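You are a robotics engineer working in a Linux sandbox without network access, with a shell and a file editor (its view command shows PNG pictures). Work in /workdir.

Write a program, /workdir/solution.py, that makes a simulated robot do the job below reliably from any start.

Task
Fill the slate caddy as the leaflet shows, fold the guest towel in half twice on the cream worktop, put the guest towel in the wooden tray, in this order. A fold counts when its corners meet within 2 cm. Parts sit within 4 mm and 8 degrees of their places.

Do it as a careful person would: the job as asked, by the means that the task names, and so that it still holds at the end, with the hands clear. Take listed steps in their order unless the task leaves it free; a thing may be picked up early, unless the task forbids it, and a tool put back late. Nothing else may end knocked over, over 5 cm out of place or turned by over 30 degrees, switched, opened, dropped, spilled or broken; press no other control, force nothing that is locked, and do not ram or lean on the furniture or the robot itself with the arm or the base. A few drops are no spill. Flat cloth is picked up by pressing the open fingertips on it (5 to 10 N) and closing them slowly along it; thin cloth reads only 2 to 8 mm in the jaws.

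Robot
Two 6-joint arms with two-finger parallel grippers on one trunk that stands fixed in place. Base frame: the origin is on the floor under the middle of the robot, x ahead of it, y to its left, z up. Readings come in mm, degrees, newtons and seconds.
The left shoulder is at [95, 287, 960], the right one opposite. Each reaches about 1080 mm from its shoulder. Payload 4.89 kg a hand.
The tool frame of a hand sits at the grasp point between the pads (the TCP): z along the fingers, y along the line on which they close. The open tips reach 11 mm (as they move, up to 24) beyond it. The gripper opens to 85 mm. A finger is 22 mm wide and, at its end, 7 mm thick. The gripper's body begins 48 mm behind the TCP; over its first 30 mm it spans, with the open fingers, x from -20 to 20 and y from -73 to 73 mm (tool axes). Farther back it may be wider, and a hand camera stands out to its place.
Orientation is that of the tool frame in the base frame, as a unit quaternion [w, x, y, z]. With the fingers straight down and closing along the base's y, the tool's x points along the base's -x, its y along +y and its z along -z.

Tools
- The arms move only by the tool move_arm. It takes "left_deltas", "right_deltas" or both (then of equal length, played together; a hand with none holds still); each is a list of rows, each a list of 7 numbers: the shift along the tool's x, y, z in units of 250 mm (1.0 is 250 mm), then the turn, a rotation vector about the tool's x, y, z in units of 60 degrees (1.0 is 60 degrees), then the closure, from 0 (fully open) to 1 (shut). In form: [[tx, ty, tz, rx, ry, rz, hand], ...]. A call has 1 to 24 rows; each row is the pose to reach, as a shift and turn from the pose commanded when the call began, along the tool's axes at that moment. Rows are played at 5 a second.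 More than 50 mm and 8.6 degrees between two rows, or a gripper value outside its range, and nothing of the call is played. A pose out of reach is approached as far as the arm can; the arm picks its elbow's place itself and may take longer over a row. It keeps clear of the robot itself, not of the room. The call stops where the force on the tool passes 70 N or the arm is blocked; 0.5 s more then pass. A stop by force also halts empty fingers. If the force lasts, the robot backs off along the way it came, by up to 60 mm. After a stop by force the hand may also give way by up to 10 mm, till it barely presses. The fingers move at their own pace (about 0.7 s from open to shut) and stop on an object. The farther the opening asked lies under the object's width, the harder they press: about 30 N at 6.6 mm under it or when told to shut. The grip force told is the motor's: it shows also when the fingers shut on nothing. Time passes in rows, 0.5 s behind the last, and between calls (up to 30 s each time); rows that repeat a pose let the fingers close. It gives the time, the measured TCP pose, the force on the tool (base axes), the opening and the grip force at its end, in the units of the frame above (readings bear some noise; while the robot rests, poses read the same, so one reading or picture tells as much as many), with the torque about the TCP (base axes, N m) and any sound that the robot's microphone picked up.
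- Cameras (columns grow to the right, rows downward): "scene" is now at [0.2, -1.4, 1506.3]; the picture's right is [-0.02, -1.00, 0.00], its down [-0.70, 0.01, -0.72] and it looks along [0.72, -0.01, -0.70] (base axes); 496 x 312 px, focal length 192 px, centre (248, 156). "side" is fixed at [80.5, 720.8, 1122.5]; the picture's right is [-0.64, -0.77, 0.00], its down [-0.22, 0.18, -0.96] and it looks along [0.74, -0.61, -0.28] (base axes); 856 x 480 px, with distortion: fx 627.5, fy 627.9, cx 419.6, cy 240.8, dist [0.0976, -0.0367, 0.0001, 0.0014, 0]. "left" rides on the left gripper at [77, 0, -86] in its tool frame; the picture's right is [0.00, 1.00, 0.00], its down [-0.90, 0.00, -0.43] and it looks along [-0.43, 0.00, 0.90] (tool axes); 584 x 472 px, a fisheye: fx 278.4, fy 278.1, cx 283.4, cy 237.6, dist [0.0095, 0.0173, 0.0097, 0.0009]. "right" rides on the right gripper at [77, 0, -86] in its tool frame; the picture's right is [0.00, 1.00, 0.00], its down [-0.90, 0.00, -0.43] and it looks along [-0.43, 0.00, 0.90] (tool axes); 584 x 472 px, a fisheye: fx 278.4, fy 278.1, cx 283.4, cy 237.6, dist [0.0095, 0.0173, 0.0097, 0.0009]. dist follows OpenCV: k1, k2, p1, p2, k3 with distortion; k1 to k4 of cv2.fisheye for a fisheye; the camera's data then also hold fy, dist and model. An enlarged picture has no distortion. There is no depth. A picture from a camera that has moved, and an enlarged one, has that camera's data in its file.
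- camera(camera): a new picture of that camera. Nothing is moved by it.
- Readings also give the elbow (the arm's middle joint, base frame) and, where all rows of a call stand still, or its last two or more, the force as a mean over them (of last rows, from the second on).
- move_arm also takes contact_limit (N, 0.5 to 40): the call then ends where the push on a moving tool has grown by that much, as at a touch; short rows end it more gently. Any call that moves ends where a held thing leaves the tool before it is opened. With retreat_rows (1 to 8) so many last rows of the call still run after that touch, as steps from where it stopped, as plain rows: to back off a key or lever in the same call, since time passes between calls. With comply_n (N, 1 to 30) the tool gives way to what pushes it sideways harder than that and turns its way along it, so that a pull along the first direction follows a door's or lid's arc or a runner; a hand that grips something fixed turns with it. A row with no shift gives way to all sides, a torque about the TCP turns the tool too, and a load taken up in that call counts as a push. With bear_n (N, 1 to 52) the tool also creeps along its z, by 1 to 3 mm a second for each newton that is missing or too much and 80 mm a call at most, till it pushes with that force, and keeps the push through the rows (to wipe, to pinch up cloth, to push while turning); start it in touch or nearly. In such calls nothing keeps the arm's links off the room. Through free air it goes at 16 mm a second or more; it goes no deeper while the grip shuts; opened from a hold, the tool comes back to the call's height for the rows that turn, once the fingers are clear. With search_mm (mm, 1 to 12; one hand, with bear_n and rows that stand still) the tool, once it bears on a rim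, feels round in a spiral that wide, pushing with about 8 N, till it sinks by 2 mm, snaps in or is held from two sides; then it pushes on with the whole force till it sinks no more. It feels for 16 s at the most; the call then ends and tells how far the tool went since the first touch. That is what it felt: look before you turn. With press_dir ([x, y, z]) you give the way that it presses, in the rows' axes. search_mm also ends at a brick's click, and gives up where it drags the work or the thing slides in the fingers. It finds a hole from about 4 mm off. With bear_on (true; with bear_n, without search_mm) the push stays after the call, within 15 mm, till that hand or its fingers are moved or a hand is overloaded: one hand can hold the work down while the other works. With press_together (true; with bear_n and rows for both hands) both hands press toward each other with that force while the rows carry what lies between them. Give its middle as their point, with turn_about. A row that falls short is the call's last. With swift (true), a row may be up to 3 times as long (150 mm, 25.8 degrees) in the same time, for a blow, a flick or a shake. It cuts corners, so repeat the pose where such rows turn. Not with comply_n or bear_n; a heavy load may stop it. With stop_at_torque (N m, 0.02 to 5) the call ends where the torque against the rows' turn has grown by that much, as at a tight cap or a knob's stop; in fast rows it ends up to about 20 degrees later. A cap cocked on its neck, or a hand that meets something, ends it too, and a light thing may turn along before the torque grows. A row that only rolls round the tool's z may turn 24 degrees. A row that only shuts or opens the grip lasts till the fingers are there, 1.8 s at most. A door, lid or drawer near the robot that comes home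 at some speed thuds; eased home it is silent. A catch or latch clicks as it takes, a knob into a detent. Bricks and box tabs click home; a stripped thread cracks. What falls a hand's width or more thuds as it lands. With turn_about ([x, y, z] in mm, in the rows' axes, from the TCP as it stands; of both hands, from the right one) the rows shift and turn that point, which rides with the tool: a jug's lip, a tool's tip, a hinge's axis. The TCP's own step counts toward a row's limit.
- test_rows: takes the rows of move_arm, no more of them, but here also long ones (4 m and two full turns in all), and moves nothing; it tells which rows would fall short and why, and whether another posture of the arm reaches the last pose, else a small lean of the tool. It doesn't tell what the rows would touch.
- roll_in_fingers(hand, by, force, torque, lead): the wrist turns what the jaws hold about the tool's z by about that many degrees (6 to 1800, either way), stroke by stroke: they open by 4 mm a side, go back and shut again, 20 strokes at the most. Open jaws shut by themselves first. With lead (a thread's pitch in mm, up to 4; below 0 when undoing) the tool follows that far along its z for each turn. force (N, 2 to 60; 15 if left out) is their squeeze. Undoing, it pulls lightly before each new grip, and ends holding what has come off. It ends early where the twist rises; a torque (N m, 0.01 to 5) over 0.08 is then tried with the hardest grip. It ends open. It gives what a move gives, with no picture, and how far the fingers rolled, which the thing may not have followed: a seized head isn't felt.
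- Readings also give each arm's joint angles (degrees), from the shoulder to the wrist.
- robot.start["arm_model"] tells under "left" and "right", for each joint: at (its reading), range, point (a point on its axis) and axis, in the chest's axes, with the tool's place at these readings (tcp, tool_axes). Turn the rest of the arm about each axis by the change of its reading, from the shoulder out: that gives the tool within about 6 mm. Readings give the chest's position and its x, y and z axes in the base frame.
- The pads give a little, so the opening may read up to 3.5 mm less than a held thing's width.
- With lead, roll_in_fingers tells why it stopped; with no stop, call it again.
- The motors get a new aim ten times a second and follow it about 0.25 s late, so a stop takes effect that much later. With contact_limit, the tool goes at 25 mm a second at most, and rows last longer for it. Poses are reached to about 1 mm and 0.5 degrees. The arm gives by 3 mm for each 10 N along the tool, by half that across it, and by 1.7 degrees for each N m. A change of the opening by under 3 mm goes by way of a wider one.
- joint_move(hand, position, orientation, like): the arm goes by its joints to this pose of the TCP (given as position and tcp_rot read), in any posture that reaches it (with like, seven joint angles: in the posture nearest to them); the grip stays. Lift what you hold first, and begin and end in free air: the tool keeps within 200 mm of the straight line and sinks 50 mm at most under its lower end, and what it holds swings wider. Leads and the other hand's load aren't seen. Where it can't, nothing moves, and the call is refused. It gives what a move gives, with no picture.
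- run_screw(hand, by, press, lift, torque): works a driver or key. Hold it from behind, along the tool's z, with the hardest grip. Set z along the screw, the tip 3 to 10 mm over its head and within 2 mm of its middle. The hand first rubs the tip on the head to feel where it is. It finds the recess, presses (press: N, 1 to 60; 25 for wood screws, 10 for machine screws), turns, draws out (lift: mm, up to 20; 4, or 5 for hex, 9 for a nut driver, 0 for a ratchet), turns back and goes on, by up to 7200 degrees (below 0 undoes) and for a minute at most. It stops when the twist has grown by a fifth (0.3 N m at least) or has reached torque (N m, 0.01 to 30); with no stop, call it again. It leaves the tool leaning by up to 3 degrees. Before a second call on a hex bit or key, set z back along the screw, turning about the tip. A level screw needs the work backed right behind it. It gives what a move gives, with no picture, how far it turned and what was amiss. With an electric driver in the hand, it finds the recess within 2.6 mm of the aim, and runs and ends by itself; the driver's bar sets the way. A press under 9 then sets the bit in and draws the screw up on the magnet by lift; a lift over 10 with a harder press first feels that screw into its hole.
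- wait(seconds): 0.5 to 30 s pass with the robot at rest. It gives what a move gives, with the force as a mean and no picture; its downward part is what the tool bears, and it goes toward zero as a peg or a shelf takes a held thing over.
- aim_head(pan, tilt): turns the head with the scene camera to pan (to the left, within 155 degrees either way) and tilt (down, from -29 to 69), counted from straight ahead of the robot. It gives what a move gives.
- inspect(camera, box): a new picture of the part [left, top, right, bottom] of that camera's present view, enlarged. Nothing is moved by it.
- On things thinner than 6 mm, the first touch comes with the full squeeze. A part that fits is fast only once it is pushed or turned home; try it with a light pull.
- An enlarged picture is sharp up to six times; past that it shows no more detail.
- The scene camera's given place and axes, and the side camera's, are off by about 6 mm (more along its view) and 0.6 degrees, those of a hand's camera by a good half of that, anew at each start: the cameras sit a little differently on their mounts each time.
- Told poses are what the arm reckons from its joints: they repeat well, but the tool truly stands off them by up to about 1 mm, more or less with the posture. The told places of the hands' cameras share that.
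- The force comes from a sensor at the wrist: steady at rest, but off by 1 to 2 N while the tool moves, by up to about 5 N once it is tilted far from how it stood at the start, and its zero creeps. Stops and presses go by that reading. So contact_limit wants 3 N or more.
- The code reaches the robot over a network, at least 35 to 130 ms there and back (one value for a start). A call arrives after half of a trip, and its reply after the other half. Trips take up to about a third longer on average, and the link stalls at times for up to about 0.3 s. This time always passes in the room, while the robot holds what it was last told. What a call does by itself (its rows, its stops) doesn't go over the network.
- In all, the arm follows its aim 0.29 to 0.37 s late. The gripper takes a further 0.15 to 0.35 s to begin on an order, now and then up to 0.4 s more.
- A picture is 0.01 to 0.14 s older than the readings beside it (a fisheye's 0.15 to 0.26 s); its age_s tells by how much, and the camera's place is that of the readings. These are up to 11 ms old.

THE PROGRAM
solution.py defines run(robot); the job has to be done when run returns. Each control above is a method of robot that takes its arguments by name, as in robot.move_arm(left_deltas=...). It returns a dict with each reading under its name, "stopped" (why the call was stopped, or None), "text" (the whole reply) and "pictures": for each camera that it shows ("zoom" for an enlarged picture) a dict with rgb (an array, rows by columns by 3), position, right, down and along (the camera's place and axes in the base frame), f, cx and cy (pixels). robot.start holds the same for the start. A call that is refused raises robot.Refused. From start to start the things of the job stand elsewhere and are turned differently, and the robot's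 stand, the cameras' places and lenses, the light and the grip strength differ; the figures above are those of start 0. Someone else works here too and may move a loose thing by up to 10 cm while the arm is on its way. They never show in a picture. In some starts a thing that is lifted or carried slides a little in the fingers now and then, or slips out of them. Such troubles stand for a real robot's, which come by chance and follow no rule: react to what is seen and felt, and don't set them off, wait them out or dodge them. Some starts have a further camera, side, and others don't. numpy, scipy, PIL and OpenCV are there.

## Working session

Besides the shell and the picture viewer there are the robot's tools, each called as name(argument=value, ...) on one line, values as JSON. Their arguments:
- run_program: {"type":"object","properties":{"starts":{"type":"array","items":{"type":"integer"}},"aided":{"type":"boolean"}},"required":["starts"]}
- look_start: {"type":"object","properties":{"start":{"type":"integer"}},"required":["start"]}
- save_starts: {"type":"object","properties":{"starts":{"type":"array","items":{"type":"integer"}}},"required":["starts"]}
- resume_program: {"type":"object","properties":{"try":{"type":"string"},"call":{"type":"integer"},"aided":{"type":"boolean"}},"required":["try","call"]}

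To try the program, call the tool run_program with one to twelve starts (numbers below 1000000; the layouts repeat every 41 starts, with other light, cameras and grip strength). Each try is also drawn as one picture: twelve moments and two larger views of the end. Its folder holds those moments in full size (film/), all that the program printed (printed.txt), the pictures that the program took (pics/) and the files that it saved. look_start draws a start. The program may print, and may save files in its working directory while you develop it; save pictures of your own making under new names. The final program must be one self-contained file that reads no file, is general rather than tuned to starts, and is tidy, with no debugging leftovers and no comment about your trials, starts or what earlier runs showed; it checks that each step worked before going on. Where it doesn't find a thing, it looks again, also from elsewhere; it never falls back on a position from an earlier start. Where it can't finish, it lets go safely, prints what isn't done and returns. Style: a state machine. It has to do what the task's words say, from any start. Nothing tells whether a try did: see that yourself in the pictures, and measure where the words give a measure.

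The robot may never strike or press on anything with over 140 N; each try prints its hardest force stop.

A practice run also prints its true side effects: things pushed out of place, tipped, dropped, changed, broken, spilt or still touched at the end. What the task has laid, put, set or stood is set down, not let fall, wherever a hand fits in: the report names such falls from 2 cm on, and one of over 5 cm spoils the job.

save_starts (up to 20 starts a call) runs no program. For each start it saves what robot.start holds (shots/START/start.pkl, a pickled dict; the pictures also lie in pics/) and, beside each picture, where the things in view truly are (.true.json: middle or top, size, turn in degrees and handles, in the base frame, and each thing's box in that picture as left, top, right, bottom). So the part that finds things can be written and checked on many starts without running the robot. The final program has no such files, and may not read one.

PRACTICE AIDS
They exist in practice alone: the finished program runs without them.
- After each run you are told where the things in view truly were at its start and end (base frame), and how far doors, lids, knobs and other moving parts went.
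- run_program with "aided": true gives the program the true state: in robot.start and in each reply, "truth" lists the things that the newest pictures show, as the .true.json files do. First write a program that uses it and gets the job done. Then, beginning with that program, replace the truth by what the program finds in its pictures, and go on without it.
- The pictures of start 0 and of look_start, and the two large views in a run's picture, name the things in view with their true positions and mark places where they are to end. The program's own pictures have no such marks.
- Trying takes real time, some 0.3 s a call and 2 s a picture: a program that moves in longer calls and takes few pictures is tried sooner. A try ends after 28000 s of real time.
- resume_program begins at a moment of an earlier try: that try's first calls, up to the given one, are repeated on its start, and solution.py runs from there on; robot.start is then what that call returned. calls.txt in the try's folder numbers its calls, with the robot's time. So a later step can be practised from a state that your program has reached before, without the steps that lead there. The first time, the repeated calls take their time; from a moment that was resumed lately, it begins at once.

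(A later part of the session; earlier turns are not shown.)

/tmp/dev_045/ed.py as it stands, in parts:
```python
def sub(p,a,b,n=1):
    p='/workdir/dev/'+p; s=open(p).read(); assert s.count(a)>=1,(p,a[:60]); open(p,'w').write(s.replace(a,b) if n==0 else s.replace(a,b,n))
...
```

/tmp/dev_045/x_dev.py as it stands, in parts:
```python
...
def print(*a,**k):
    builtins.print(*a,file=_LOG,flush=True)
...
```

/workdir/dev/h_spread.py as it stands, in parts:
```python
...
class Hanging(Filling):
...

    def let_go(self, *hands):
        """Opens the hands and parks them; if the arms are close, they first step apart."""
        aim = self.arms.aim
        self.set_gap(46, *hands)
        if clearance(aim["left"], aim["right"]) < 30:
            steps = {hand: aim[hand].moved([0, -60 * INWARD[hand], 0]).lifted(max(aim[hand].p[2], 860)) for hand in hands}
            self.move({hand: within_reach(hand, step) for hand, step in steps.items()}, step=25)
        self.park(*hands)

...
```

```bash
cd /workdir; grep -n "EXC" -A8 runs/057_start58/log.txt | head -12; sed -n 1,66p dev/g_caddy.py; sed -n 100,562p dev/g_caddy.py | grep -v '#dev$'
```

```text
32:[36 59s] EXC ne 1722, in release_part
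33-    self.let_go()
34-    ~~~~~~~~~~~^^
35-  File "solution.py", line 1977, in let_go
36-    self.set_gap(46, *hands)
37-    ~~~~~~~~~~~~^^^^^^^^^^^^
38-  File "solution.py", line 1972, in set_gap
39-    self.arms.move({hand: self.arms.aim[hand].but(gap=gap) for hand in hands})
40-    ~~~~~~~~~~~~~~^^^^^^^^^^^^^^^^^^^^^^^^^^^^^^^^^^^^^^^^^^^^^^^^^^^^^^^^^^^^
--
58:[44 71s] EXC ne 1722, in release_part
59-    self.let_go()


# ----------------------------------------------------------------------------
# States: surveying the worktop and filling the caddy
# ----------------------------------------------------------------------------

PARK = {"left": Pose([300, 740, 1060], 50), "right": Pose([330, -660, 1060], -30)}
READY = {"left": Pose([540, 300, 1060]), "right": Pose([540, -300, 1060])}
FILLER = "left"


class Scene:
    """What is known of the things, and the means to learn more and to move."""

    def __init__(self, robot):
        self.robot, self.arms = robot, Arms(robot)
        self.eyes = Eyes(robot, self.arms)
        self.caddy, self.tray, self.leaflet, self.worktop = Caddy(), Tray(), Leaflet(), Worktop()
        self.parts = [Thing("dental kit", (18, 30, 85), 0.5), Thing("soap", (24, 46, 60), 1.5),
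                      *map(Bottle, ("shower gel", "lotion", "conditioner", "shampoo"))]
        self.seated = []
        self.cloth = np.zeros((1, 3))
        self.surveyed, self.folds, self.stowed = False, 0, False

    def things(self, *but):
        """The rigid things whose places are known."""
        return [thing for thing in (self.caddy, self.tray, self.leaflet, *self.parts)
                if thing.p is not None and thing not in but]

    def seat(self, part):
        """Where the part's foot belongs."""
        return self.caddy.world(self.caddy.seat(self.parts.index(part)))

    def settle_seated(self):
        self.caddy.fill({self.parts.index(part): part for part in self.seated})
        for part in self.seated:
            part.p, part.R = self.seat(part), self.caddy.R

    def track_caddy(self, views):
        """Seeks the caddy in views that show most of it."""
        trust = track(views, self.caddy, self.things(*self.seated))
        self.settle_seated()
        note('track caddy',trust,S.err(self.caddy)) #dev
        return trust > SURE

    def follow_caddy(self, view):
        """Measures the caddy in a close view. Returns whether it is still about where it was."""
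        before = self.caddy.p, self.caddy.R
        trust = follow([view], self.caddy, self.things(*self.seated), least=0.1)
        note(' caddy',trust,'moved',dist(before[0],self.caddy.p),S.err(self.caddy)) #dev
        there = trust > (0.65 if dist(before[0], self.caddy.p) < 1.5 else 0.88)
        if not there:
            self.caddy.p, self.caddy.R = before
        self.settle_seated()
        return there

    def travel(self, goals, z=TRAVEL_Z, **options):
        """Moves hands to their goals over the tops of the things, and lets them come to rest."""
        ways = {}
        for hand, goal in goals.items():
            now = self.arms.aim[hand]
            ways[hand] = [within_reach(hand, pose.lifted(max(pose.p[2], z))) for pose in (now, goal)] + [goal]
        stopped = self.arms.move(ways, hold=2, **options)
        if stopped:
            raise Trouble(stopped)

            if trust < 0.35:
                thing.p = None
                self.look_around(thing)
        return self.calibrate_hands

    def look_around(self, thing):
        """Seeks a thing with the hands' cameras, from one place after another."""
        for hand, x, y, yaw in (("left", 760, 480, 0), ("left", 760, 220, 0), ("right", 760, -60, 0),
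                                ("right", 760, -360, 0), ("left", 800, 330, 70), ("left", 800, 400, -70)):
            self.park(*(other for other in HANDS if other != hand))
            self.travel({hand: within_reach(hand, Pose([x, y, 1000], yaw))})
            before = thing.p, thing.R
            view = self.eyes.hand(hand)
            trust = find([view], thing, self.things())
            if trust > SURE:
                return
            thing.p, thing.R = before
        thing.p, thing.upset = None, not thing.large
        raise Trouble(f"the {thing.name} is nowhere to be seen")

    def calibrate_hands(self):
        """Learns how each hand's camera sits from several views of the caddy or the tray."""
        targets = {"left": self.caddy, "right": self.tray}
        views = {hand: [] for hand in HANDS}
        for dx, dy, z, yaw in ((-10, 0, 1000, 0), (-20, -30, 910, -80), (-10, 0, 930, 0), (-20, 30, 910, 80)):
            self.travel({hand: within_reach(hand, Pose(at(thing.middle[:2] + (dx, dy), z), yaw))
                         for hand, thing in targets.items()}, z=z)
            for hand, thing in targets.items():
                views[hand].append(self.eyes.hand(hand))
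                if len(views[hand]) == 1:
                    find(views[hand], thing, self.things())
        for hand, thing in targets.items():
            camera, slide = self.eyes.cameras[hand], slider(thing)

            def place(x):
                slide(x[:3])
                camera.error = x[3:]

            _, matches = fit([(view, thing) for view in views[hand]], place, [4, 4, 1] + [4] * 3 + [0.4] * 3,
                          (12, 7, 4, 2, 1.5, 1.5))
            if min(match.support() for match in matches) < LIKELY:
                camera.error = np.zeros(6)
                return self.survey
        self.measure_front(views["left"][:1] + views["right"])
        return self.calibrate_head

    def measure_front(self, views):
        """Finds the worktop's front edge, which shows against the floor from above."""
        def support(x):
            self.worktop.put_front(x)
            return sum(Match(view, self.worktop, 1.5).support() for view in views)

        rough = max(np.arange(-25.0, 60.0, 1.5) + self.eyes.area[0, 0], key=support)
        fit([(view, self.worktop) for view in views], lambda x: self.worktop.put_front(rough + x[0]), [3.0], (2, 1.5))
        self.eyes.area = np.array([[self.worktop.front, self.eyes.area[0, 1]], self.eyes.area[1]])

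    def calibrate_head(self):
        """Learns how the head's camera sits from what the hands have measured."""
        self.park()
        view, camera = self.eyes.worktop(), self.eyes.cameras["scene"]
        known = (self.caddy, self.tray)
        places = [(thing.p, thing.R) for thing in known]
        for thing in known:
            find([view], thing, [], thing.R[:, 0])
        seen = view.project(np.vstack([thing.world(thing.inside()) for thing in known]))
        for thing, place in zip(known, places):
            thing.p, thing.R = place
        points, spread = np.vstack([thing.world(thing.inside()) for thing in known]), np.repeat([7.0, 0.6], 3)

        def misfit(x):
            camera.error = x
            return np.r_[(view.project(points) - seen).ravel() / 4, x / spread]

        rough = least_squares(misfit, np.zeros(6)).x
        _, matches = fit([(view, thing) for thing in (*known, self.worktop)],
                      lambda x: setattr(camera, "error", rough + x), spread, (6, 4, 2, 1.5, 1.5))
        if min(match.support() for match in matches[:2]) < LIKELY:
            camera.error = np.zeros(6)
            return self.survey
        self.read_leaflet(view)
        self.note_parts(view)
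        self.surveyed = True
        return self.choose_part

    def read_leaflet(self, view):
        """Puts the bottles in the order that the leaflet's strip shows, counted from the slots."""
        if find([view], self.leaflet, self.things()) < 0.4:
            self.look_around(self.leaflet)
        close = self.eyes.zoom(self.leaflet.world(self.leaflet.on_sheet(-60, 80)), 420)
        trust = track([close], self.leaflet, self.things())
        around = 7.5 * heading(np.arange(0, 360, 20))
        rings = [self.leaflet.world(self.leaflet.on_sheet(y + around[0], 50.5 + around[1])) for y in Leaflet.RINGS]
        tints = [unit(close.sample(close.project(points), close.tints)[:, :2].mean(axis=0)) for points in rings]
        self.parts[2:] = max(permutations(self.parts[2:]), key=lambda order: sum(
            unit(TINTS[part.name]) @ tint for part, tint in zip(order, tints)))

    def note_parts(self, view):
        """Updates the places of the cloth and of the parts that are not in the caddy; the pale soap comes last."""
        for pixels in patches(view.coloured("towel") & view.work_area)[:1]:
            self.cloth = view.on_level(pixels[::20], TABLE_Z + 15)
        for part in sorted(self.parts, key=lambda part: part.name == "soap"):
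            if part not in self.seated:
                trust = track([view], part, self.things())
                if trust < LIKELY:
                    part.p = None


class Filling(Survey):
    RIM = 20.0
    grip = axes = drag = obstacle = None
    margin, drags = 2.0, 0

    @property
    def part(self):
        """The part whose turn it is, unless another one has to be moved out of its way."""
        return self.obstacle or next((part for part in self.parts if part not in self.seated), None)

    def take_stock(self):
        self.note_parts(self.overlook())
        return self.choose_part

    def choose_part(self):
        if self.part is None:
            return self.check_caddy
        if self.part.p is None:
            self.look_around(self.part)
        return self.inspect_part if self.part.upset else self.pick_part

    def inspect_part(self):
        """Measures a part that may have fallen onto something from two sides."""
        part, views = self.part, []
        for yaw in (-50, 50):
            above = at(part.middle, 905)
            self.travel({FILLER: within_reach(FILLER, Pose(above, outward(FILLER, above) + yaw))}, z=905)
            views.append(self.eyes.hand(FILLER))
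        trust = find(views, part, self.things())
        if trust < LIKELY:
            self.look_around(part)
            return self.inspect_part
        if part is not self.obstacle and dist(part.p, self.seat(part)) < 3.5 and part.R[2, 2] > 0.995 and trust > SURE:
            self.seated.append(part)
            self.settle_seated()
            return self.choose_part
        for view in views:
            part.find_top(view)
        return self.pick_part

    def room_at(self, points):
        """How far these points are from the other things, the cloth, the worktop's edges and the end of the reach."""
        (front, _), (_, left) = self.eyes.area
        return np.min([thing.room(points) - 0.3 * min(thing.size[2], 85) for thing in self.things(self.part)]
                      + [cdist(points, self.cloth).min(axis=1) - 20, points[:, 0] - front, left - points[:, 1],
                         900 - np.linalg.norm((points - ARM_BASE[FILLER])[:, :2], axis=1)], axis=0)

    def free_spots(self):
        """A few spots on the bare worktop, in easy reach and far from the things."""
        spots = np.mgrid[self.eyes.area[0, 0]:860:15, 0:self.eyes.area[1, 1]:15, TABLE_Z:TABLE_Z + 1].reshape(3, -1).T
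        room, chosen = self.room_at(spots), []
        for k in np.argsort(0.05 * np.abs(spots[:, 0] - 740) - np.minimum(room, 85)):
            if len(chosen) < 3 and room[k] > 30 and all(dist(spots[k], spot) > 90 for spot in chosen):
                chosen.append(spots[k])
        return chosen

    def seat_places(self):
        return [] if self.obstacle else like_places(self.part, self.seat(self.part), self.caddy.R)

    def spare_places(self):
        """Yields the places where the part can stand till it is taken anew, then those where it can lie."""
        part, spots = self.part, self.free_spots()
        for stances, yaws in ((part.stances()[:1], range(0, 180, 30)), (part.stances()[1:], (130, 160, 200, 230))):
            turns = [(spot, spin(outward(FILLER, spot) + yaw) @ stance @ spin(twist))
                     for spot in spots for yaw in yaws for stance in stances for twist in (0, 180)]
            yield [(part.foot_at_rest(spot, R), R) for spot, R in turns]

    def plan(self):
        """Chooses a grip that takes the part to its seat or to a spare place, else a drag. Returns the hand's pose."""
        part, others = self.part, self.things(self.part)
        plan = plan_grip(FILLER, part, self.seat_places(), others, self.margin, centred=True)
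        for goals in () if plan else self.spare_places():
            plan = plan or plan_grip(FILLER, part, goals, others, self.margin, centred=False)
        self.grip, pose = plan or (None, None)
        loose = [other for other in others
                 if other in self.parts and other not in self.seated and other.room(part.middle) < 110]
        if self.grip is None and (self.drags < 3 or not loose):
            pose, self.drag = plan_drag(FILLER, part, others, self.room_at)
        if pose is None:
            self.drags = 0
            self.obstacle = None if self.obstacle else min(loose, key=lambda other: other.room(part.middle), default=None)
            raise Trouble(f"there is no way to take the {part.name}")
        return pose

    def keep_plan(self, pose):
        """The hand's pose near this one with the chosen grip where the part is now; None if it has no room there."""
        part = self.part
        places = [place for place in like_places(part, part.p, part.R)
                  if np.abs(self.grip.hand_pose(FILLER, *place).R - pose.R).max() < 0.3]
        _, place = best_place(FILLER, self.grip, places, self.things(part), self.margin - 1)
        return place and self.grip.hand_pose(FILLER, *place)

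    def hover(self):
        """Brings the hand over the part till a picture from there shows it in place. Returns the pose to grip it."""
        part, pose = self.part, self.plan()
        for _ in range(4):
            self.travel({FILLER: pose.moved(UP * HOVER)})
            view, planned = self.eyes.hand(FILLER), pose
            trust = track([view], part, self.things())
            if trust < LIKELY:
                break
            part.find_top(view)
            pose = (self.grip and self.keep_plan(planned)) or self.plan()
            if dist(pose.p, planned.p) < 10 and abs(pose.yaw - planned.yaw) < 35:
                return pose
        part.p = None
        return None

    def pick_part(self):
        arms, pose = self.arms, self.hover()
        if pose is None:
            return self.take_stock
        if self.grip is None:
            return self.drag_part(pose)
        arms.move({FILLER: [pose.moved(UP * 70), pose.moved(UP * (58 if self.part.standing else 40))]})
        if arms.move({FILLER: pose}, contact_limit=4):
            arms.move({FILLER: pose.moved(UP * HOVER)})
            self.margin, self.part.upset = min(self.margin + 3, 8), True
            return self.take_stock
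        self.margin, self.drags = 2.0, 0
        arms.move({FILLER: pose.but(gap=0)})
        if not self.holding():
            arms.move({FILLER: pose})
            arms.move({FILLER: pose.moved(UP * HOVER)})
            return self.recover_part
        self.grip.note_marks(self.part, self.eyes.hand(FILLER), arms.measured(FILLER))
        stopped = arms.move({FILLER: [pose.but(gap=0).moved(UP * rise) for rise in (8, HOVER)]}, step=30, hold=1)
        return self.carry_part if self.holding() and not stopped else self.recover_part

    def drag_part(self, pose):
        """Presses the fingertips on the part and draws it a little way; a bottle rolls half as far."""
        arms, part = self.arms, self.part
        arms.move({FILLER: [pose.moved(UP * 70), pose.moved(UP * 25)]})
        if arms.move({FILLER: pose.moved(UP * -8)}, contact_limit=3):
            now = arms.aim[FILLER]
            arms.move({FILLER: now.moved(self.drag)}, rows=5, hold=2, bear_n=4, press_dir=(now.R.T @ -UP).tolist())
            part.p = part.p + self.drag * (0.5 if isinstance(part, Bottle) else 1.0)
        arms.move({FILLER: [arms.aim[FILLER].moved(UP * rise) for rise in (10, 60)]}, step=20)
        self.drags += 1
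        return self.pick_part

    def holding(self):
        return -5 < self.arms.width(FILLER) - self.grip.width < 2.5

    def carried_to(self, p, R):
        return self.grip.hand_pose(FILLER, p, R).but(gap=0)

    def over_seat(self, height):
        return self.carried_to(self.seat(self.part) + UP * height, self.caddy.R @ self.axes)

    def height_over_seat(self):
        self.grip.carry(self.part, self.arms.measured(FILLER))
        return self.part.p[2] - self.seat(self.part)[2]

    def carry_part(self):
        """Takes the held part over its seat, if the grip allows it to go in."""
        _, place = best_place(FILLER, self.grip, self.seat_places(), self.things(self.part))
        if place is None or not self.grip.centred:
            return self.set_part_down
        self.axes = self.caddy.R.T @ place[1]
        self.travel({FILLER: within_reach(FILLER, self.over_seat(100))})
        return self.insert_part

    def check_grip(self, view, touched=False):
        """Measures how the part lies between the fingers; one that has slid or touched may also have swung."""
        part, grip, pose = self.part, self.grip, self.arms.measured(FILLER)
        if not touched:
            grip.follow_slide(view, pose)
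        p, R = grip.p, grip.R
        ways = np.array([np.cross([0, 1, 0], R[:, 2]), [0, 1, 0], R[:, 2]])
        twist = 0.001 if isinstance(part, Bottle) else 5.0

        def place(x):
            swing = turn([0, x[3], 0])
            grip.p, grip.R = swing @ (p + x[:3] @ ways), swing @ R @ spin(x[4])
            grip.carry(part, pose)

        def attempt(swing):
            spread = (2.0, 0.3, 0.001 if touched else 0.6, swing, twist)
            x, (match,) = refit([(view, part)], place, spread, self.things())
            return match.snugness() + 2 * match.support(), match.support(), x

        merit, support, x = attempt(0.001)
        if touched or grip.slid > 1.5:
            swung = attempt(6.0)
            if abs(swung[2][3]) > 3 and swung[0] > merit + 0.1:
                merit, support, x = swung
        place(x)
        return support > 0.5 and grip.slid < 11

    def line_up(self, touched=False):
        """Measures the caddy and the held part. Returns the state that deals with what is amiss, or None."""
        if not self.holding():
            return self.recover_part
        self.grip.carry(self.part, self.arms.measured(FILLER))
        view = self.eyes.hand(FILLER)
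        if not self.check_grip(view, touched):
            return self.set_part_down
        return None if self.follow_caddy(view) else self.seek_caddy

    def seek_caddy(self):
        """Takes the held part out of the head's view and finds the caddy again."""
        (front, _), (_, left) = self.eyes.area
        now = self.arms.aim[FILLER]
        aside = Pose([front + 90, min(left - 70, 620), TRAVEL_Z], 0, (0, 0), now.gap)
        self.travel({FILLER: aside})
        self.grip.carry(self.part, self.arms.measured(FILLER))
        view = self.eyes.worktop()
        if not self.holding():
            return self.recover_part
        return self.carry_part if self.track_caddy([view]) else self.set_part_down

    def insert_part(self):
        """Lines the part up by eye and lowers it; if it lands on the rim, it goes in corner first."""
        for height in (self.RIM + 14, self.RIM + 3):
            remedy = self.line_up()
            if remedy:
                return remedy
            self.arms.move({FILLER: self.over_seat(height)}, step=25, hold=2)
        height = self.lower_part()
        for _ in range(2):
            if abs(height - self.RIM) > 6:
                break
            self.grip.p = self.grip.p + self.grip.R[:, 2] * (self.RIM - 0.3 - height)
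            self.arms.move({FILLER: self.arms.aim[FILLER].moved(UP * 4)}, hold=2)
            remedy = self.line_up(touched=True)
            if remedy:
                return remedy
            self.tip_in()
            height = self.lower_part()
        return self.release_part if height < 7 or not self.holding() else self.set_part_down

    def lower_part(self):
        """Lowers the part, slowly past the rim, till it touches. Returns its height over the seat."""
        heights = [*np.arange(self.height_over_seat() - 1, self.RIM - 5, -1)[-12:], -7]
        self.arms.play({FILLER: [self.over_seat(height) for height in heights]}, contact_limit=4)
        return self.height_over_seat()

    def tip_in(self):
        """Tilts the part so that a corner of its foot dips in, draws that corner against the walls and rights it."""
        part, caddy = self.part, self.caddy
        inset, push = np.array([3.5, 2.5]), np.array([3.0, 1.6])

        def held(signs, slope, shift, height):
            corner = at(signs * part.size[:2] / (2.8 if isinstance(part, Bottle) else 2), 0)
            tilt = turn(np.degrees(slope) * np.cross(UP, at(signs / part.size[:2], 0)))
            foot = at(signs * shift, self.RIM + height) + corner - tilt @ corner
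            return self.carried_to(self.seat(part) + caddy.R @ foot, caddy.R @ tilt @ self.axes)

        steps = ((3.5, -inset, 3), (3.5, -inset, -2.5), (3.5, push, -2.5), (0, push - 0.4, -2.5))
        ways = [(signs, [held(signs, *step) for step in steps]) for signs in np.array(list(product((-1, 1), repeat=2)))]
        signs, way = max(ways, key=lambda choice: room_for(FILLER, choice[1][2], self.things(part))
                         if reachable(FILLER, *choice[1], spare=2.0) else -np.inf)
        if reachable(FILLER, *way, spare=2.0):
            stopped = self.arms.move({FILLER: way}, rows=4, hold=1, contact_limit=12)
            caddy.p = caddy.p + caddy.R @ at(signs * (push - 0.6), 0) * (not stopped)
            self.settle_seated()

    def let_go(self):
        pose = self.arms.aim[FILLER].but(gap=min(self.grip.width + 14, FULL_OPENING))
        self.arms.move({FILLER: pose})
        self.arms.move({FILLER: pose.moved(UP * 45)}, step=30)
        self.arms.move({FILLER: within_reach(FILLER, pose.moved(UP * HOVER))}, hold=2)

    def is_seated(self, view, part):
        """Whether the view shows the part upright in its seat."""
        seat, R = self.seat(part), self.caddy.R

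        def place(x):
            part.p, part.R = seat + x[:3], turn([x[3], x[4], 0]) @ R

        x, matches = refit([(view, part)], place, (0.5, 0.5, 3.0, 1.0, 1.0), self.things())
        return (matches[0].support() > (0.83 if part.name == "soap" else LIKELY) and likeness(view, part, self.things()) > 0.25
                and np.linalg.norm(x[:3]) < 4.5 and np.hypot(*x[3:]) < 6)

    def confirm(self, part):
        """Looks at a seated part from close above, and strikes it off if it does not sit right."""
        view = self.eyes.hand(FILLER)
        self.follow_caddy(view)
        if not self.is_seated(view, part):
            self.seated.remove(part)
            part.upset = True
        self.settle_seated()
        return part in self.seated

    def release_part(self):
        part = self.part
        self.let_go()
        self.seated.append(part)
        self.settle_seated()
        return self.choose_part if self.confirm(part) else self.take_stock

    def set_part_down(self):
        """Stands the part on a free spot or, failing that, lays it there, to take it anew."""
        part = self.part
        choices = (best_place(FILLER, self.grip, places, self.things(part))[1] for places in self.spare_places())
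        p, R = next((place for place in choices if place), (None, None))
        if p is None:
            raise Trouble(f"there is no way to put the {part.name} down")
        self.travel({FILLER: self.carried_to(p + UP * 60, R)})
        if not self.holding():
            return self.recover_part
        view = self.eyes.hand(FILLER)
        self.check_grip(view)
        self.arms.move({FILLER: self.carried_to(p + UP * 35, R)})
        self.arms.move({FILLER: self.carried_to(p - UP * 10, R)}, contact_limit=4)
        part.p, part.R, part.upset, self.obstacle = p, R, False, None
        self.let_go()
        return self.take_stock

    def recover_part(self):
        """Goes on after a mishap: with the part if it is still held, else by looking for it."""
        self.arms.wait(1.0)
        now = self.arms.aim[FILLER]
        self.arms.move({FILLER: within_reach(FILLER, now.lifted(max(now.p[2], 880)))}, step=25)
        if self.grip and self.holding() and now.gap == 0:
            return self.carry_part
        self.part.upset = True
        return self.take_stock

    def check_caddy(self):
        """Checks each part with the head and, where that leaves a doubt, with the hand's camera."""
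        view = self.overlook()
        for part in self.parts:
            good = self.is_seated(view, part)
            self.settle_seated()
            if not good:
                above = at(self.seat(part), 885)
                self.travel({FILLER: within_reach(FILLER, Pose(above, outward(FILLER, above)))})
                if not self.confirm(part):
                    return self.take_stock
        return None if self.stowed else self.examine_towel
```

```bash
cd /workdir/dev; python3 - <<'E'
from ed import *
sub('h_spread.py','def let_go(self, *hands):','def release(self, *hands):')
sub('h_spread.py','self.let_go(','self.release(',0)
sub('i_fold.py','self.let_go(','self.release(',0)
E
cat > lint.py <<'E'
import ast,sys,re,builtins,collections
src=open(sys.argv[1]).read(); tree=ast.parse(src)
classes={n.name:n for n in tree.body if isinstance(n,ast.ClassDef)}
def members(c):
    out=[]
    for n in c.body:
        if isinstance(n,ast.FunctionDef): out.append(n.name)
        if isinstance(n,ast.Assign): out+=[x.id for t in n.targets for x in ast.walk(t) if isinstance(x,ast.Name)]
    return out
c=classes['Job']; seen={}
while c:
    for m in members(c):
        if m in seen: print('CLASH',m,seen[m],c.name)
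        seen[m]=c.name
    c=classes.get(c.bases[0].id) if c.bases else None
top=[]
for n in tree.body:
    if isinstance(n,(ast.FunctionDef,ast.ClassDef)): top.append(n.name)
    if isinstance(n,ast.Assign): top+=[x.id for t in n.targets for x in ast.walk(t) if isinstance(x,ast.Name)]
    if isinstance(n,(ast.Import,ast.ImportFrom)): top+=[a.asname or a.name for a in n.names]
for k,v in collections.Counter(top).items():
    if v>1: print('DUP',k)
loads=collections.Counter(n.id for n in ast.walk(tree) if isinstance(n,ast.Name) and isinstance(n.ctx,ast.Load))
attrs=collections.Counter(n.attr for n in ast.walk(tree) if isinstance(n,ast.Attribute) and isinstance(n.ctx,ast.Load))
stores={n.attr for n in ast.walk(tree) if isinstance(n,ast.Attribute) and isinstance(n.ctx,ast.Store)}
for k in top:
    if not loads[k] and k!='run': print('UNUSED top',k)
for c in classes.values():
    for m in members(c):
        if not attrs[m] and not loads[m] and not m.startswith('__'): print('UNUSED member',c.name,m)
for a in stores:
    if not attrs[a]: print('UNUSED attr',a)
allm={m for c in classes.values() for m in members(c)}|stores
for n in ast.walk(tree):
    if isinstance(n,ast.Attribute) and isinstance(n.value,ast.Name) and n.value.id=='self' and n.attr not in allm: print('UNKNOWN self.',n.attr,n.lineno)
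funcs=[n for n in tree.body if isinstance(n,ast.FunctionDef)]+[n for c in classes.values() for n in c.body if isinstance(n,ast.FunctionDef)]
for f in funcs:
    st={n.id for n in ast.walk(f) if isinstance(n,ast.Name) and isinstance(n.ctx,ast.Store)}|{n.arg for n in ast.walk(f) if isinstance(n,ast.arg)}|{n.name for n in ast.walk(f) if isinstance(n,(ast.FunctionDef,ast.ExceptHandler)) and n is not f and n.name}
    ld={n.id for n in ast.walk(f) if isinstance(n,ast.Name) and isinstance(n.ctx,ast.Load)}
    for k in st-ld-{'_','self'}: print('UNUSED local',f.name,k,f.lineno)
    for k in ld-st-set(top)-set(dir(builtins)): print('UNDEFINED',f.name,k,f.lineno)
# default parameters that no caller sets
calls=collections.defaultdict(list)
for n in ast.walk(tree):
    if isinstance(n,ast.Call):
        calls[n.func.attr if isinstance(n.func,ast.Attribute) else getattr(n.func,'id','')].append(n)
for f in funcs:
    args=[a.arg for a in f.args.args if a.arg not in('self','cls')]
    if f.name.startswith('__'): continue
    for i in range(len(args)-len(f.args.defaults),len(args)):
        if not any(len(c.args)>i or any(isinstance(a,ast.Starred) for a in c.args) or any(k.arg in(args[i],None) for k in c.keywords) for c in calls[f.name]): print('DEFAULT never set',f.name,args[i])
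long=[i+1 for i,l in enumerate(src.split('\n')) if len(l)>125]
print('lines',src.count('\n'),'long',long)
E
cat > final.sh <<'E'
#!/bin/bash
# final.sh [out]: the finished program
cd /workdir/dev; out=${1:-../solution.py}
cat head.txt a_base.py b_view.py c_shapes.py d_find.py f_grip.py g_caddy.py h_cloth.py h_spread.py i_fold.py i_job.py | grep -v '#dev$' > $out
python3 -m py_compile $out && python3 lint.py $out
E
cat > head.txt <<'E'
"""Fills the slate caddy as the leaflet shows, folds the guest towel twice and puts it in the wooden tray.

The job is a state machine (class Job, at the end): each state does one step, checks it by sight or touch and
returns the next state. Lengths are in mm and angles in degrees, in the robot's base frame.
"""

E
chmod +x final.sh; ./final.sh /tmp/final.py; grep -n '#dev' /tmp/final.py | head
```

```text
UNUSED member Arms force
UNUSED local limbs x 181
UNUSED local find_top view 578
UNUSED local edges eye 697
UNUSED local edges eye 721
UNUSED local read_leaflet trust 1390
UNUSED local carry_towel trust 2503
DEFAULT never set corner_near longest
lines 2592 long [775, 1204, 1685, 2279]
```

```bash
cd /workdir/dev; cat h_cloth.py; grep -n "FLOOR" *.py | grep -v "^e\|^x\|^r_"; grep -n "arms.force\|\.force(" a_base.py b_view.py c_shapes.py d_find.py f_grip.py g_caddy.py h_*.py i_*.py x_log.py r_*.py; sed -n '775p;1204p;1685p;2279p' /tmp/final.py; grep -n "trust" g_caddy.py i_fold.py | head -40
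```

```text
# ----------------------------------------------------------------------------
# Seeing the towel
# ----------------------------------------------------------------------------

TOWEL_WIDTH = 272.0
LEVEL = np.eye(3)[:2]


def cloth_pixels(view):
    """The pixels that show the towel; bluish grey counts only beside its full colour."""
    tinted = view.coloured("towel")
    core = tinted & (view.tints[..., :2] @ unit(TINTS["towel"]) > 0.37)
    return grown(tinted & grown(grown(core, -1), 3), 1)


def straight_line(points):
    """The middle and the direction, from first to last, of a line through these points, and their scatter about it."""
    middle = points.mean(axis=0)
    _, spreads, axes = np.linalg.svd(points - middle, full_matrices=False)
    return middle, axes[0] * np.sign(axes[0] @ (points[-1] - points[0])), spreads[1] / np.sqrt(len(points))


def crossing(first, second):
    """Where two lines meet; each is given by a point and a direction."""
    steps = np.linalg.lstsq(np.column_stack([first[1], -second[1]]), second[0] - first[0], rcond=None)[0]
    return first[0] + steps[0] * first[1]


class Corner:
    """A point of an outline with the two edges that leave it, and how far each runs straight."""

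    def __init__(self, p, edges, lengths):
        self.p, self.edges, self.lengths = p, np.array(edges), np.array(lengths)

    @property
    def angle(self):
        return np.degrees(np.arccos(np.clip(self.edges[0] @ self.edges[1], -1, 1)))

    @property
    def inward(self):
        return unit(self.edges.sum(axis=0))


class Outline:
    """The outline of the largest patch of a mask, as it falls on a plane; it has a point for each mm."""

    def __init__(self, view, mask, origin, axes):
        self.eye, self.origin, self.axes = view.origin, np.array(origin, float), np.array(axes)
        contours, _ = cv2.findContours(mask.astype(np.uint8), cv2.RETR_EXTERNAL, cv2.CHAIN_APPROX_NONE)
        pixels = max(contours, key=cv2.contourArea, default=np.zeros((1, 1, 2)))[:, 0].astype(float)
        if len(pixels) < 100:
            raise Trouble("the towel is not in view")
        rays, normal = view.rays(ndimage.gaussian_filter1d(pixels, 1.0, axis=0, mode="wrap")), np.cross(*self.axes)
        depths = np.clip((self.origin - self.eye) @ normal / (rays @ normal), 50, 2000)
        flat = (self.eye + rays * depths[:, None] - self.origin) @ self.axes.T
        self.area = cv2.contourArea(flat.astype(np.float32), oriented=True)
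        flat, self.area = flat[::1 if self.area > 0 else -1], abs(self.area)
        lengths = np.cumsum(np.linalg.norm(flat - np.roll(flat, 1, axis=0), axis=1))
        self.flat = np.column_stack([np.interp(np.arange(lengths[-1]), lengths, values, period=lengths[-1])
                                     for values in flat.T])
        self.points = self.origin + self.flat @ self.axes
        self.clear = view.shows(view.project(self.points), 5.0) & ~hidden(view, self.points, None, ())

    def run(self, index, first, last):
        """The indices from first to last, counted along the outline from this index."""
        return (index + np.arange(first, last, np.sign(last - first))) % len(self.flat)

    def tips(self, scale, widest):
        """The indices at which the outline, taken at this scale, is pointed, with an angle under widest."""
        ahead, behind = (np.roll(self.flat, shift, axis=0) - self.flat for shift in (-scale, scale))
        angles = np.degrees(np.arctan2(behind[:, 1], behind[:, 0]) - np.arctan2(ahead[:, 1], ahead[:, 0])) % 360
        sharpest = ndimage.minimum_filter1d(angles, 2 * scale + 1, mode="wrap")
        return [index for index in np.flatnonzero((angles == sharpest) & (angles < widest)) if self.clear[index]]

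    def tip(self, index, scale):
        """The outline's point at this index with the chords that leave it."""
        ends = self.points[(index + np.array([scale, -scale])) % len(self.flat)]
        return Corner(self.points[index], [unit(end - self.points[index]) for end in ends], (scale, scale))

    def corner(self, index, longest):
        """Where the straight stretches on both sides of a tip meet."""
        lines = []
        for way in (1, -1):
            for length in range(longest, 10, -4):
                run = self.run(index, 3 * way, length * way)
                middle, edge, scatter = straight_line(self.flat[run])
                if scatter < 0.6 and self.clear[run].all():
                    break
            lines.append((middle, edge, length))
        _, edges, lengths = map(np.array, zip(*lines))
        p = crossing(*lines)
        p = p if dist(p, self.flat[index]) < 6 else self.flat[index]
        return Corner(self.origin + p @ self.axes, edges @ self.axes, lengths)

    def flat_corners(self):
        """The square corners with long straight edges."""
        corners = [self.corner(index, 44) for index in self.tips(20, 125)]
        return [corner for corner in corners if 76 < corner.angle < 108 and corner.lengths.min() > 30]

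    def corner_near(self, xy, reach, longest=44):
        """The square corner that is nearest to this place, or None."""
        corners = [self.corner(index, longest) for index in self.tips(20, 125)]
        return min((corner for corner in corners if dist(corner.p[:2], xy) < reach),
                   key=lambda corner: dist(corner.p[:2], xy), default=None)


def lying_outline(view, z):
    return Outline(view, cloth_pixels(view) & view.past_arms(80.0), UP * z, LEVEL)


def is_hem(left, right):
    """Whether a short edge runs straight between these corners and faces the robot."""
    along = unit(left.p - right.p)
    return (abs(dist(left.p, right.p) - TOWEL_WIDTH - 3) < 14 and along[1] > 0.75
            and min((right.edges @ along).max(), (left.edges @ -along).max()) > 0.97
            and min(left.inward[0], right.inward[0]) > 0)


def hanging_outline(view, top, facing=None):
    """The outline on an upright plane through top, which faces the camera unless another way is given."""
    facing = unit((top - view.origin)[:2]) if facing is None else facing
    mask = cloth_pixels(view)
    labels, _ = ndimage.label(mask)
    pixels = view.project(top + np.mgrid[-40:41:10, -40:41:10, -300:-100:10].reshape(3, -1).T)
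    seen = view.sample(pixels[view.shows(pixels)].round(), labels.astype(np.float32)).astype(int)
    return Outline(view, mask & (labels == np.bincount(seen[seen > 0], minlength=1).argmax()), top,
                   [at(across(facing), 0), UP])


class Flap:
    """A corner that stands out from the hanging towel: its place p and the direction of its lower edge."""

    def __init__(self, eyes, corners):
        rays = [unit(corner.p - eye) for eye, corner in zip(eyes, corners)]
        steps = np.linalg.lstsq(np.column_stack([rays[0], -rays[1]]), eyes[1] - eyes[0], rcond=None)[0]
        ends = [eye + step * ray for eye, step, ray in zip(eyes, steps, rays)]
        self.p, self.doubt = np.mean(ends, axis=0), dist(*ends)
        lower = [min(corner.edges, key=lambda edge: edge[2]) for corner in corners]
        edge = np.cross(*(np.cross(ray, edge) for ray, edge in zip(rays, lower)))
        self.edge = unit(edge * (edge @ lower[0]))

    def fits_under(self, top, deepest):
        """Whether it hangs far enough under top for the hands to draw the cloth taut, and no deeper than this."""
        depth, aside = top[2] - self.p[2], dist(top[:2], self.p[:2])
        return self.doubt < 10 and 185 < depth < deepest and aside < 150 and self.edge[2] > -0.68


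def side_corners(outline, top):
    """The sharp corners at the sides of the hanging towel, about as far below its top as its short edge is long."""
    corners = []
    for index in outline.tips(12, 135):
        corner = outline.corner(index, 28)
        low, high = np.argsort(corner.edges[:, 2])
        if (120 < top[2] - corner.p[2] < 330 and corner.angle < 122 and corner.edges[high, 2] > 0.6
                and -0.8 < corner.edges[low, 2] < 0.4 and corner.lengths[low] > 12):
            corners.append(corner)
    return corners
c_shapes.py:188:    FLOOR = 6.0
c_shapes.py:199:        return np.array([([x for x, _, _ in self.SLOTS] + list(self.HOLES))[index], 0, self.FLOOR])
c_shapes.py:223:    FLOOR = 6.0
g_caddy.py:340:        note('closed',arms.width(FILLER),arms.force(FILLER),'off',arms.aim[FILLER].p-pose.p,S.err(self.part)) #dev
g_caddy.py:460:        self.height_over_seat(); note('down',self.part.p-self.seat(self.part),self.arms.force(FILLER),S.err(self.part)) #dev
g_caddy.py:480:            S.snap(); note('tip in',signs,bool(stopped),self.arms.force(FILLER),S.err(caddy)) #dev
        slopes = np.linalg.norm(profiles[:, 4:] - profiles[:, :-4], axis=2) / (np.linalg.norm(profiles[:, 2:-2], axis=2).mean(axis=1, keepdims=True) + 30)
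    yaws = [unwound(hand, top, bearing(part.R[:, 2]) + 90 + off + flip) for off in (0, 25, -25, 50, -50) for flip in (0, 180)]
        return (matches[0].support() > (0.83 if part.name == "soap" else LIKELY) and likeness(view, part, self.things()) > 0.25
        corners = [outline.corner_near((self.front - 25, self.fold_y - TOWEL_WIDTH / 2 * INWARD[hand]), 40) for hand in HANDS]
g_caddy.py:41:        trust = track(views, self.caddy, self.things(*self.seated))
g_caddy.py:43:        note('track caddy',trust,S.err(self.caddy)) #dev
g_caddy.py:44:        return trust > SURE
g_caddy.py:49:        trust = follow([view], self.caddy, self.things(*self.seated), least=0.1)
g_caddy.py:50:        note(' caddy',trust,'moved',dist(before[0],self.caddy.p),S.err(self.caddy)) #dev
g_caddy.py:51:        there = trust > (0.65 if dist(before[0], self.caddy.p) < 1.5 else 0.88)
g_caddy.py:98:            trust = find([view], thing, self.things())
g_caddy.py:99:            note('coarse',thing.name,trust,S.err(thing)) #dev
g_caddy.py:100:            if trust < 0.35:
g_caddy.py:113:            trust = find([view], thing, self.things())
g_caddy.py:114:            note('look_around',thing.name,trust,S.err(thing)); S.keep('around '+thing.name,view) #dev
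g_caddy.py:115:            if trust > SURE:
g_caddy.py:193:        trust = track([close], self.leaflet, self.things())
g_caddy.py:199:        note('leaflet',trust,S.err(self.leaflet),[p.name for p in self.parts[2:]],[unit(TINTS[p.name])@t for p,t in zip(self.parts[2:],tints)]) #dev
g_caddy.py:207:                trust = track([view], part, self.things())
g_caddy.py:208:                note(' part',part.name,trust,S.err(part)) #dev
g_caddy.py:209:                if trust < LIKELY:
g_caddy.py:242:        trust = find(views, part, self.things())
g_caddy.py:243:        note('inspect',trust,S.err(part),'tilt',np.degrees(np.arccos(part.R[2,2])),'z',part.middle[2]) #dev
g_caddy.py:244:        if trust < LIKELY:
g_caddy.py:247:        if part is not self.obstacle and dist(part.p, self.seat(part)) < 3.5 and part.R[2, 2] > 0.995 and trust > SURE:
g_caddy.py:315:            trust = track([view], part, self.things())
g_caddy.py:316:            note('hover',trust,S.err(part)); S.keep('hover '+part.name,view,trust<0.85 or not part.standing) #dev
g_caddy.py:317:            if trust < LIKELY:
i_fold.py:204:        trust = track([view], self.tray, self.things())
i_fold.py:205:        note('tray',trust,dist(before,self.tray.p),S.err(self.tray),self.arms.width('right')); S.keep('over',view) #dev
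```

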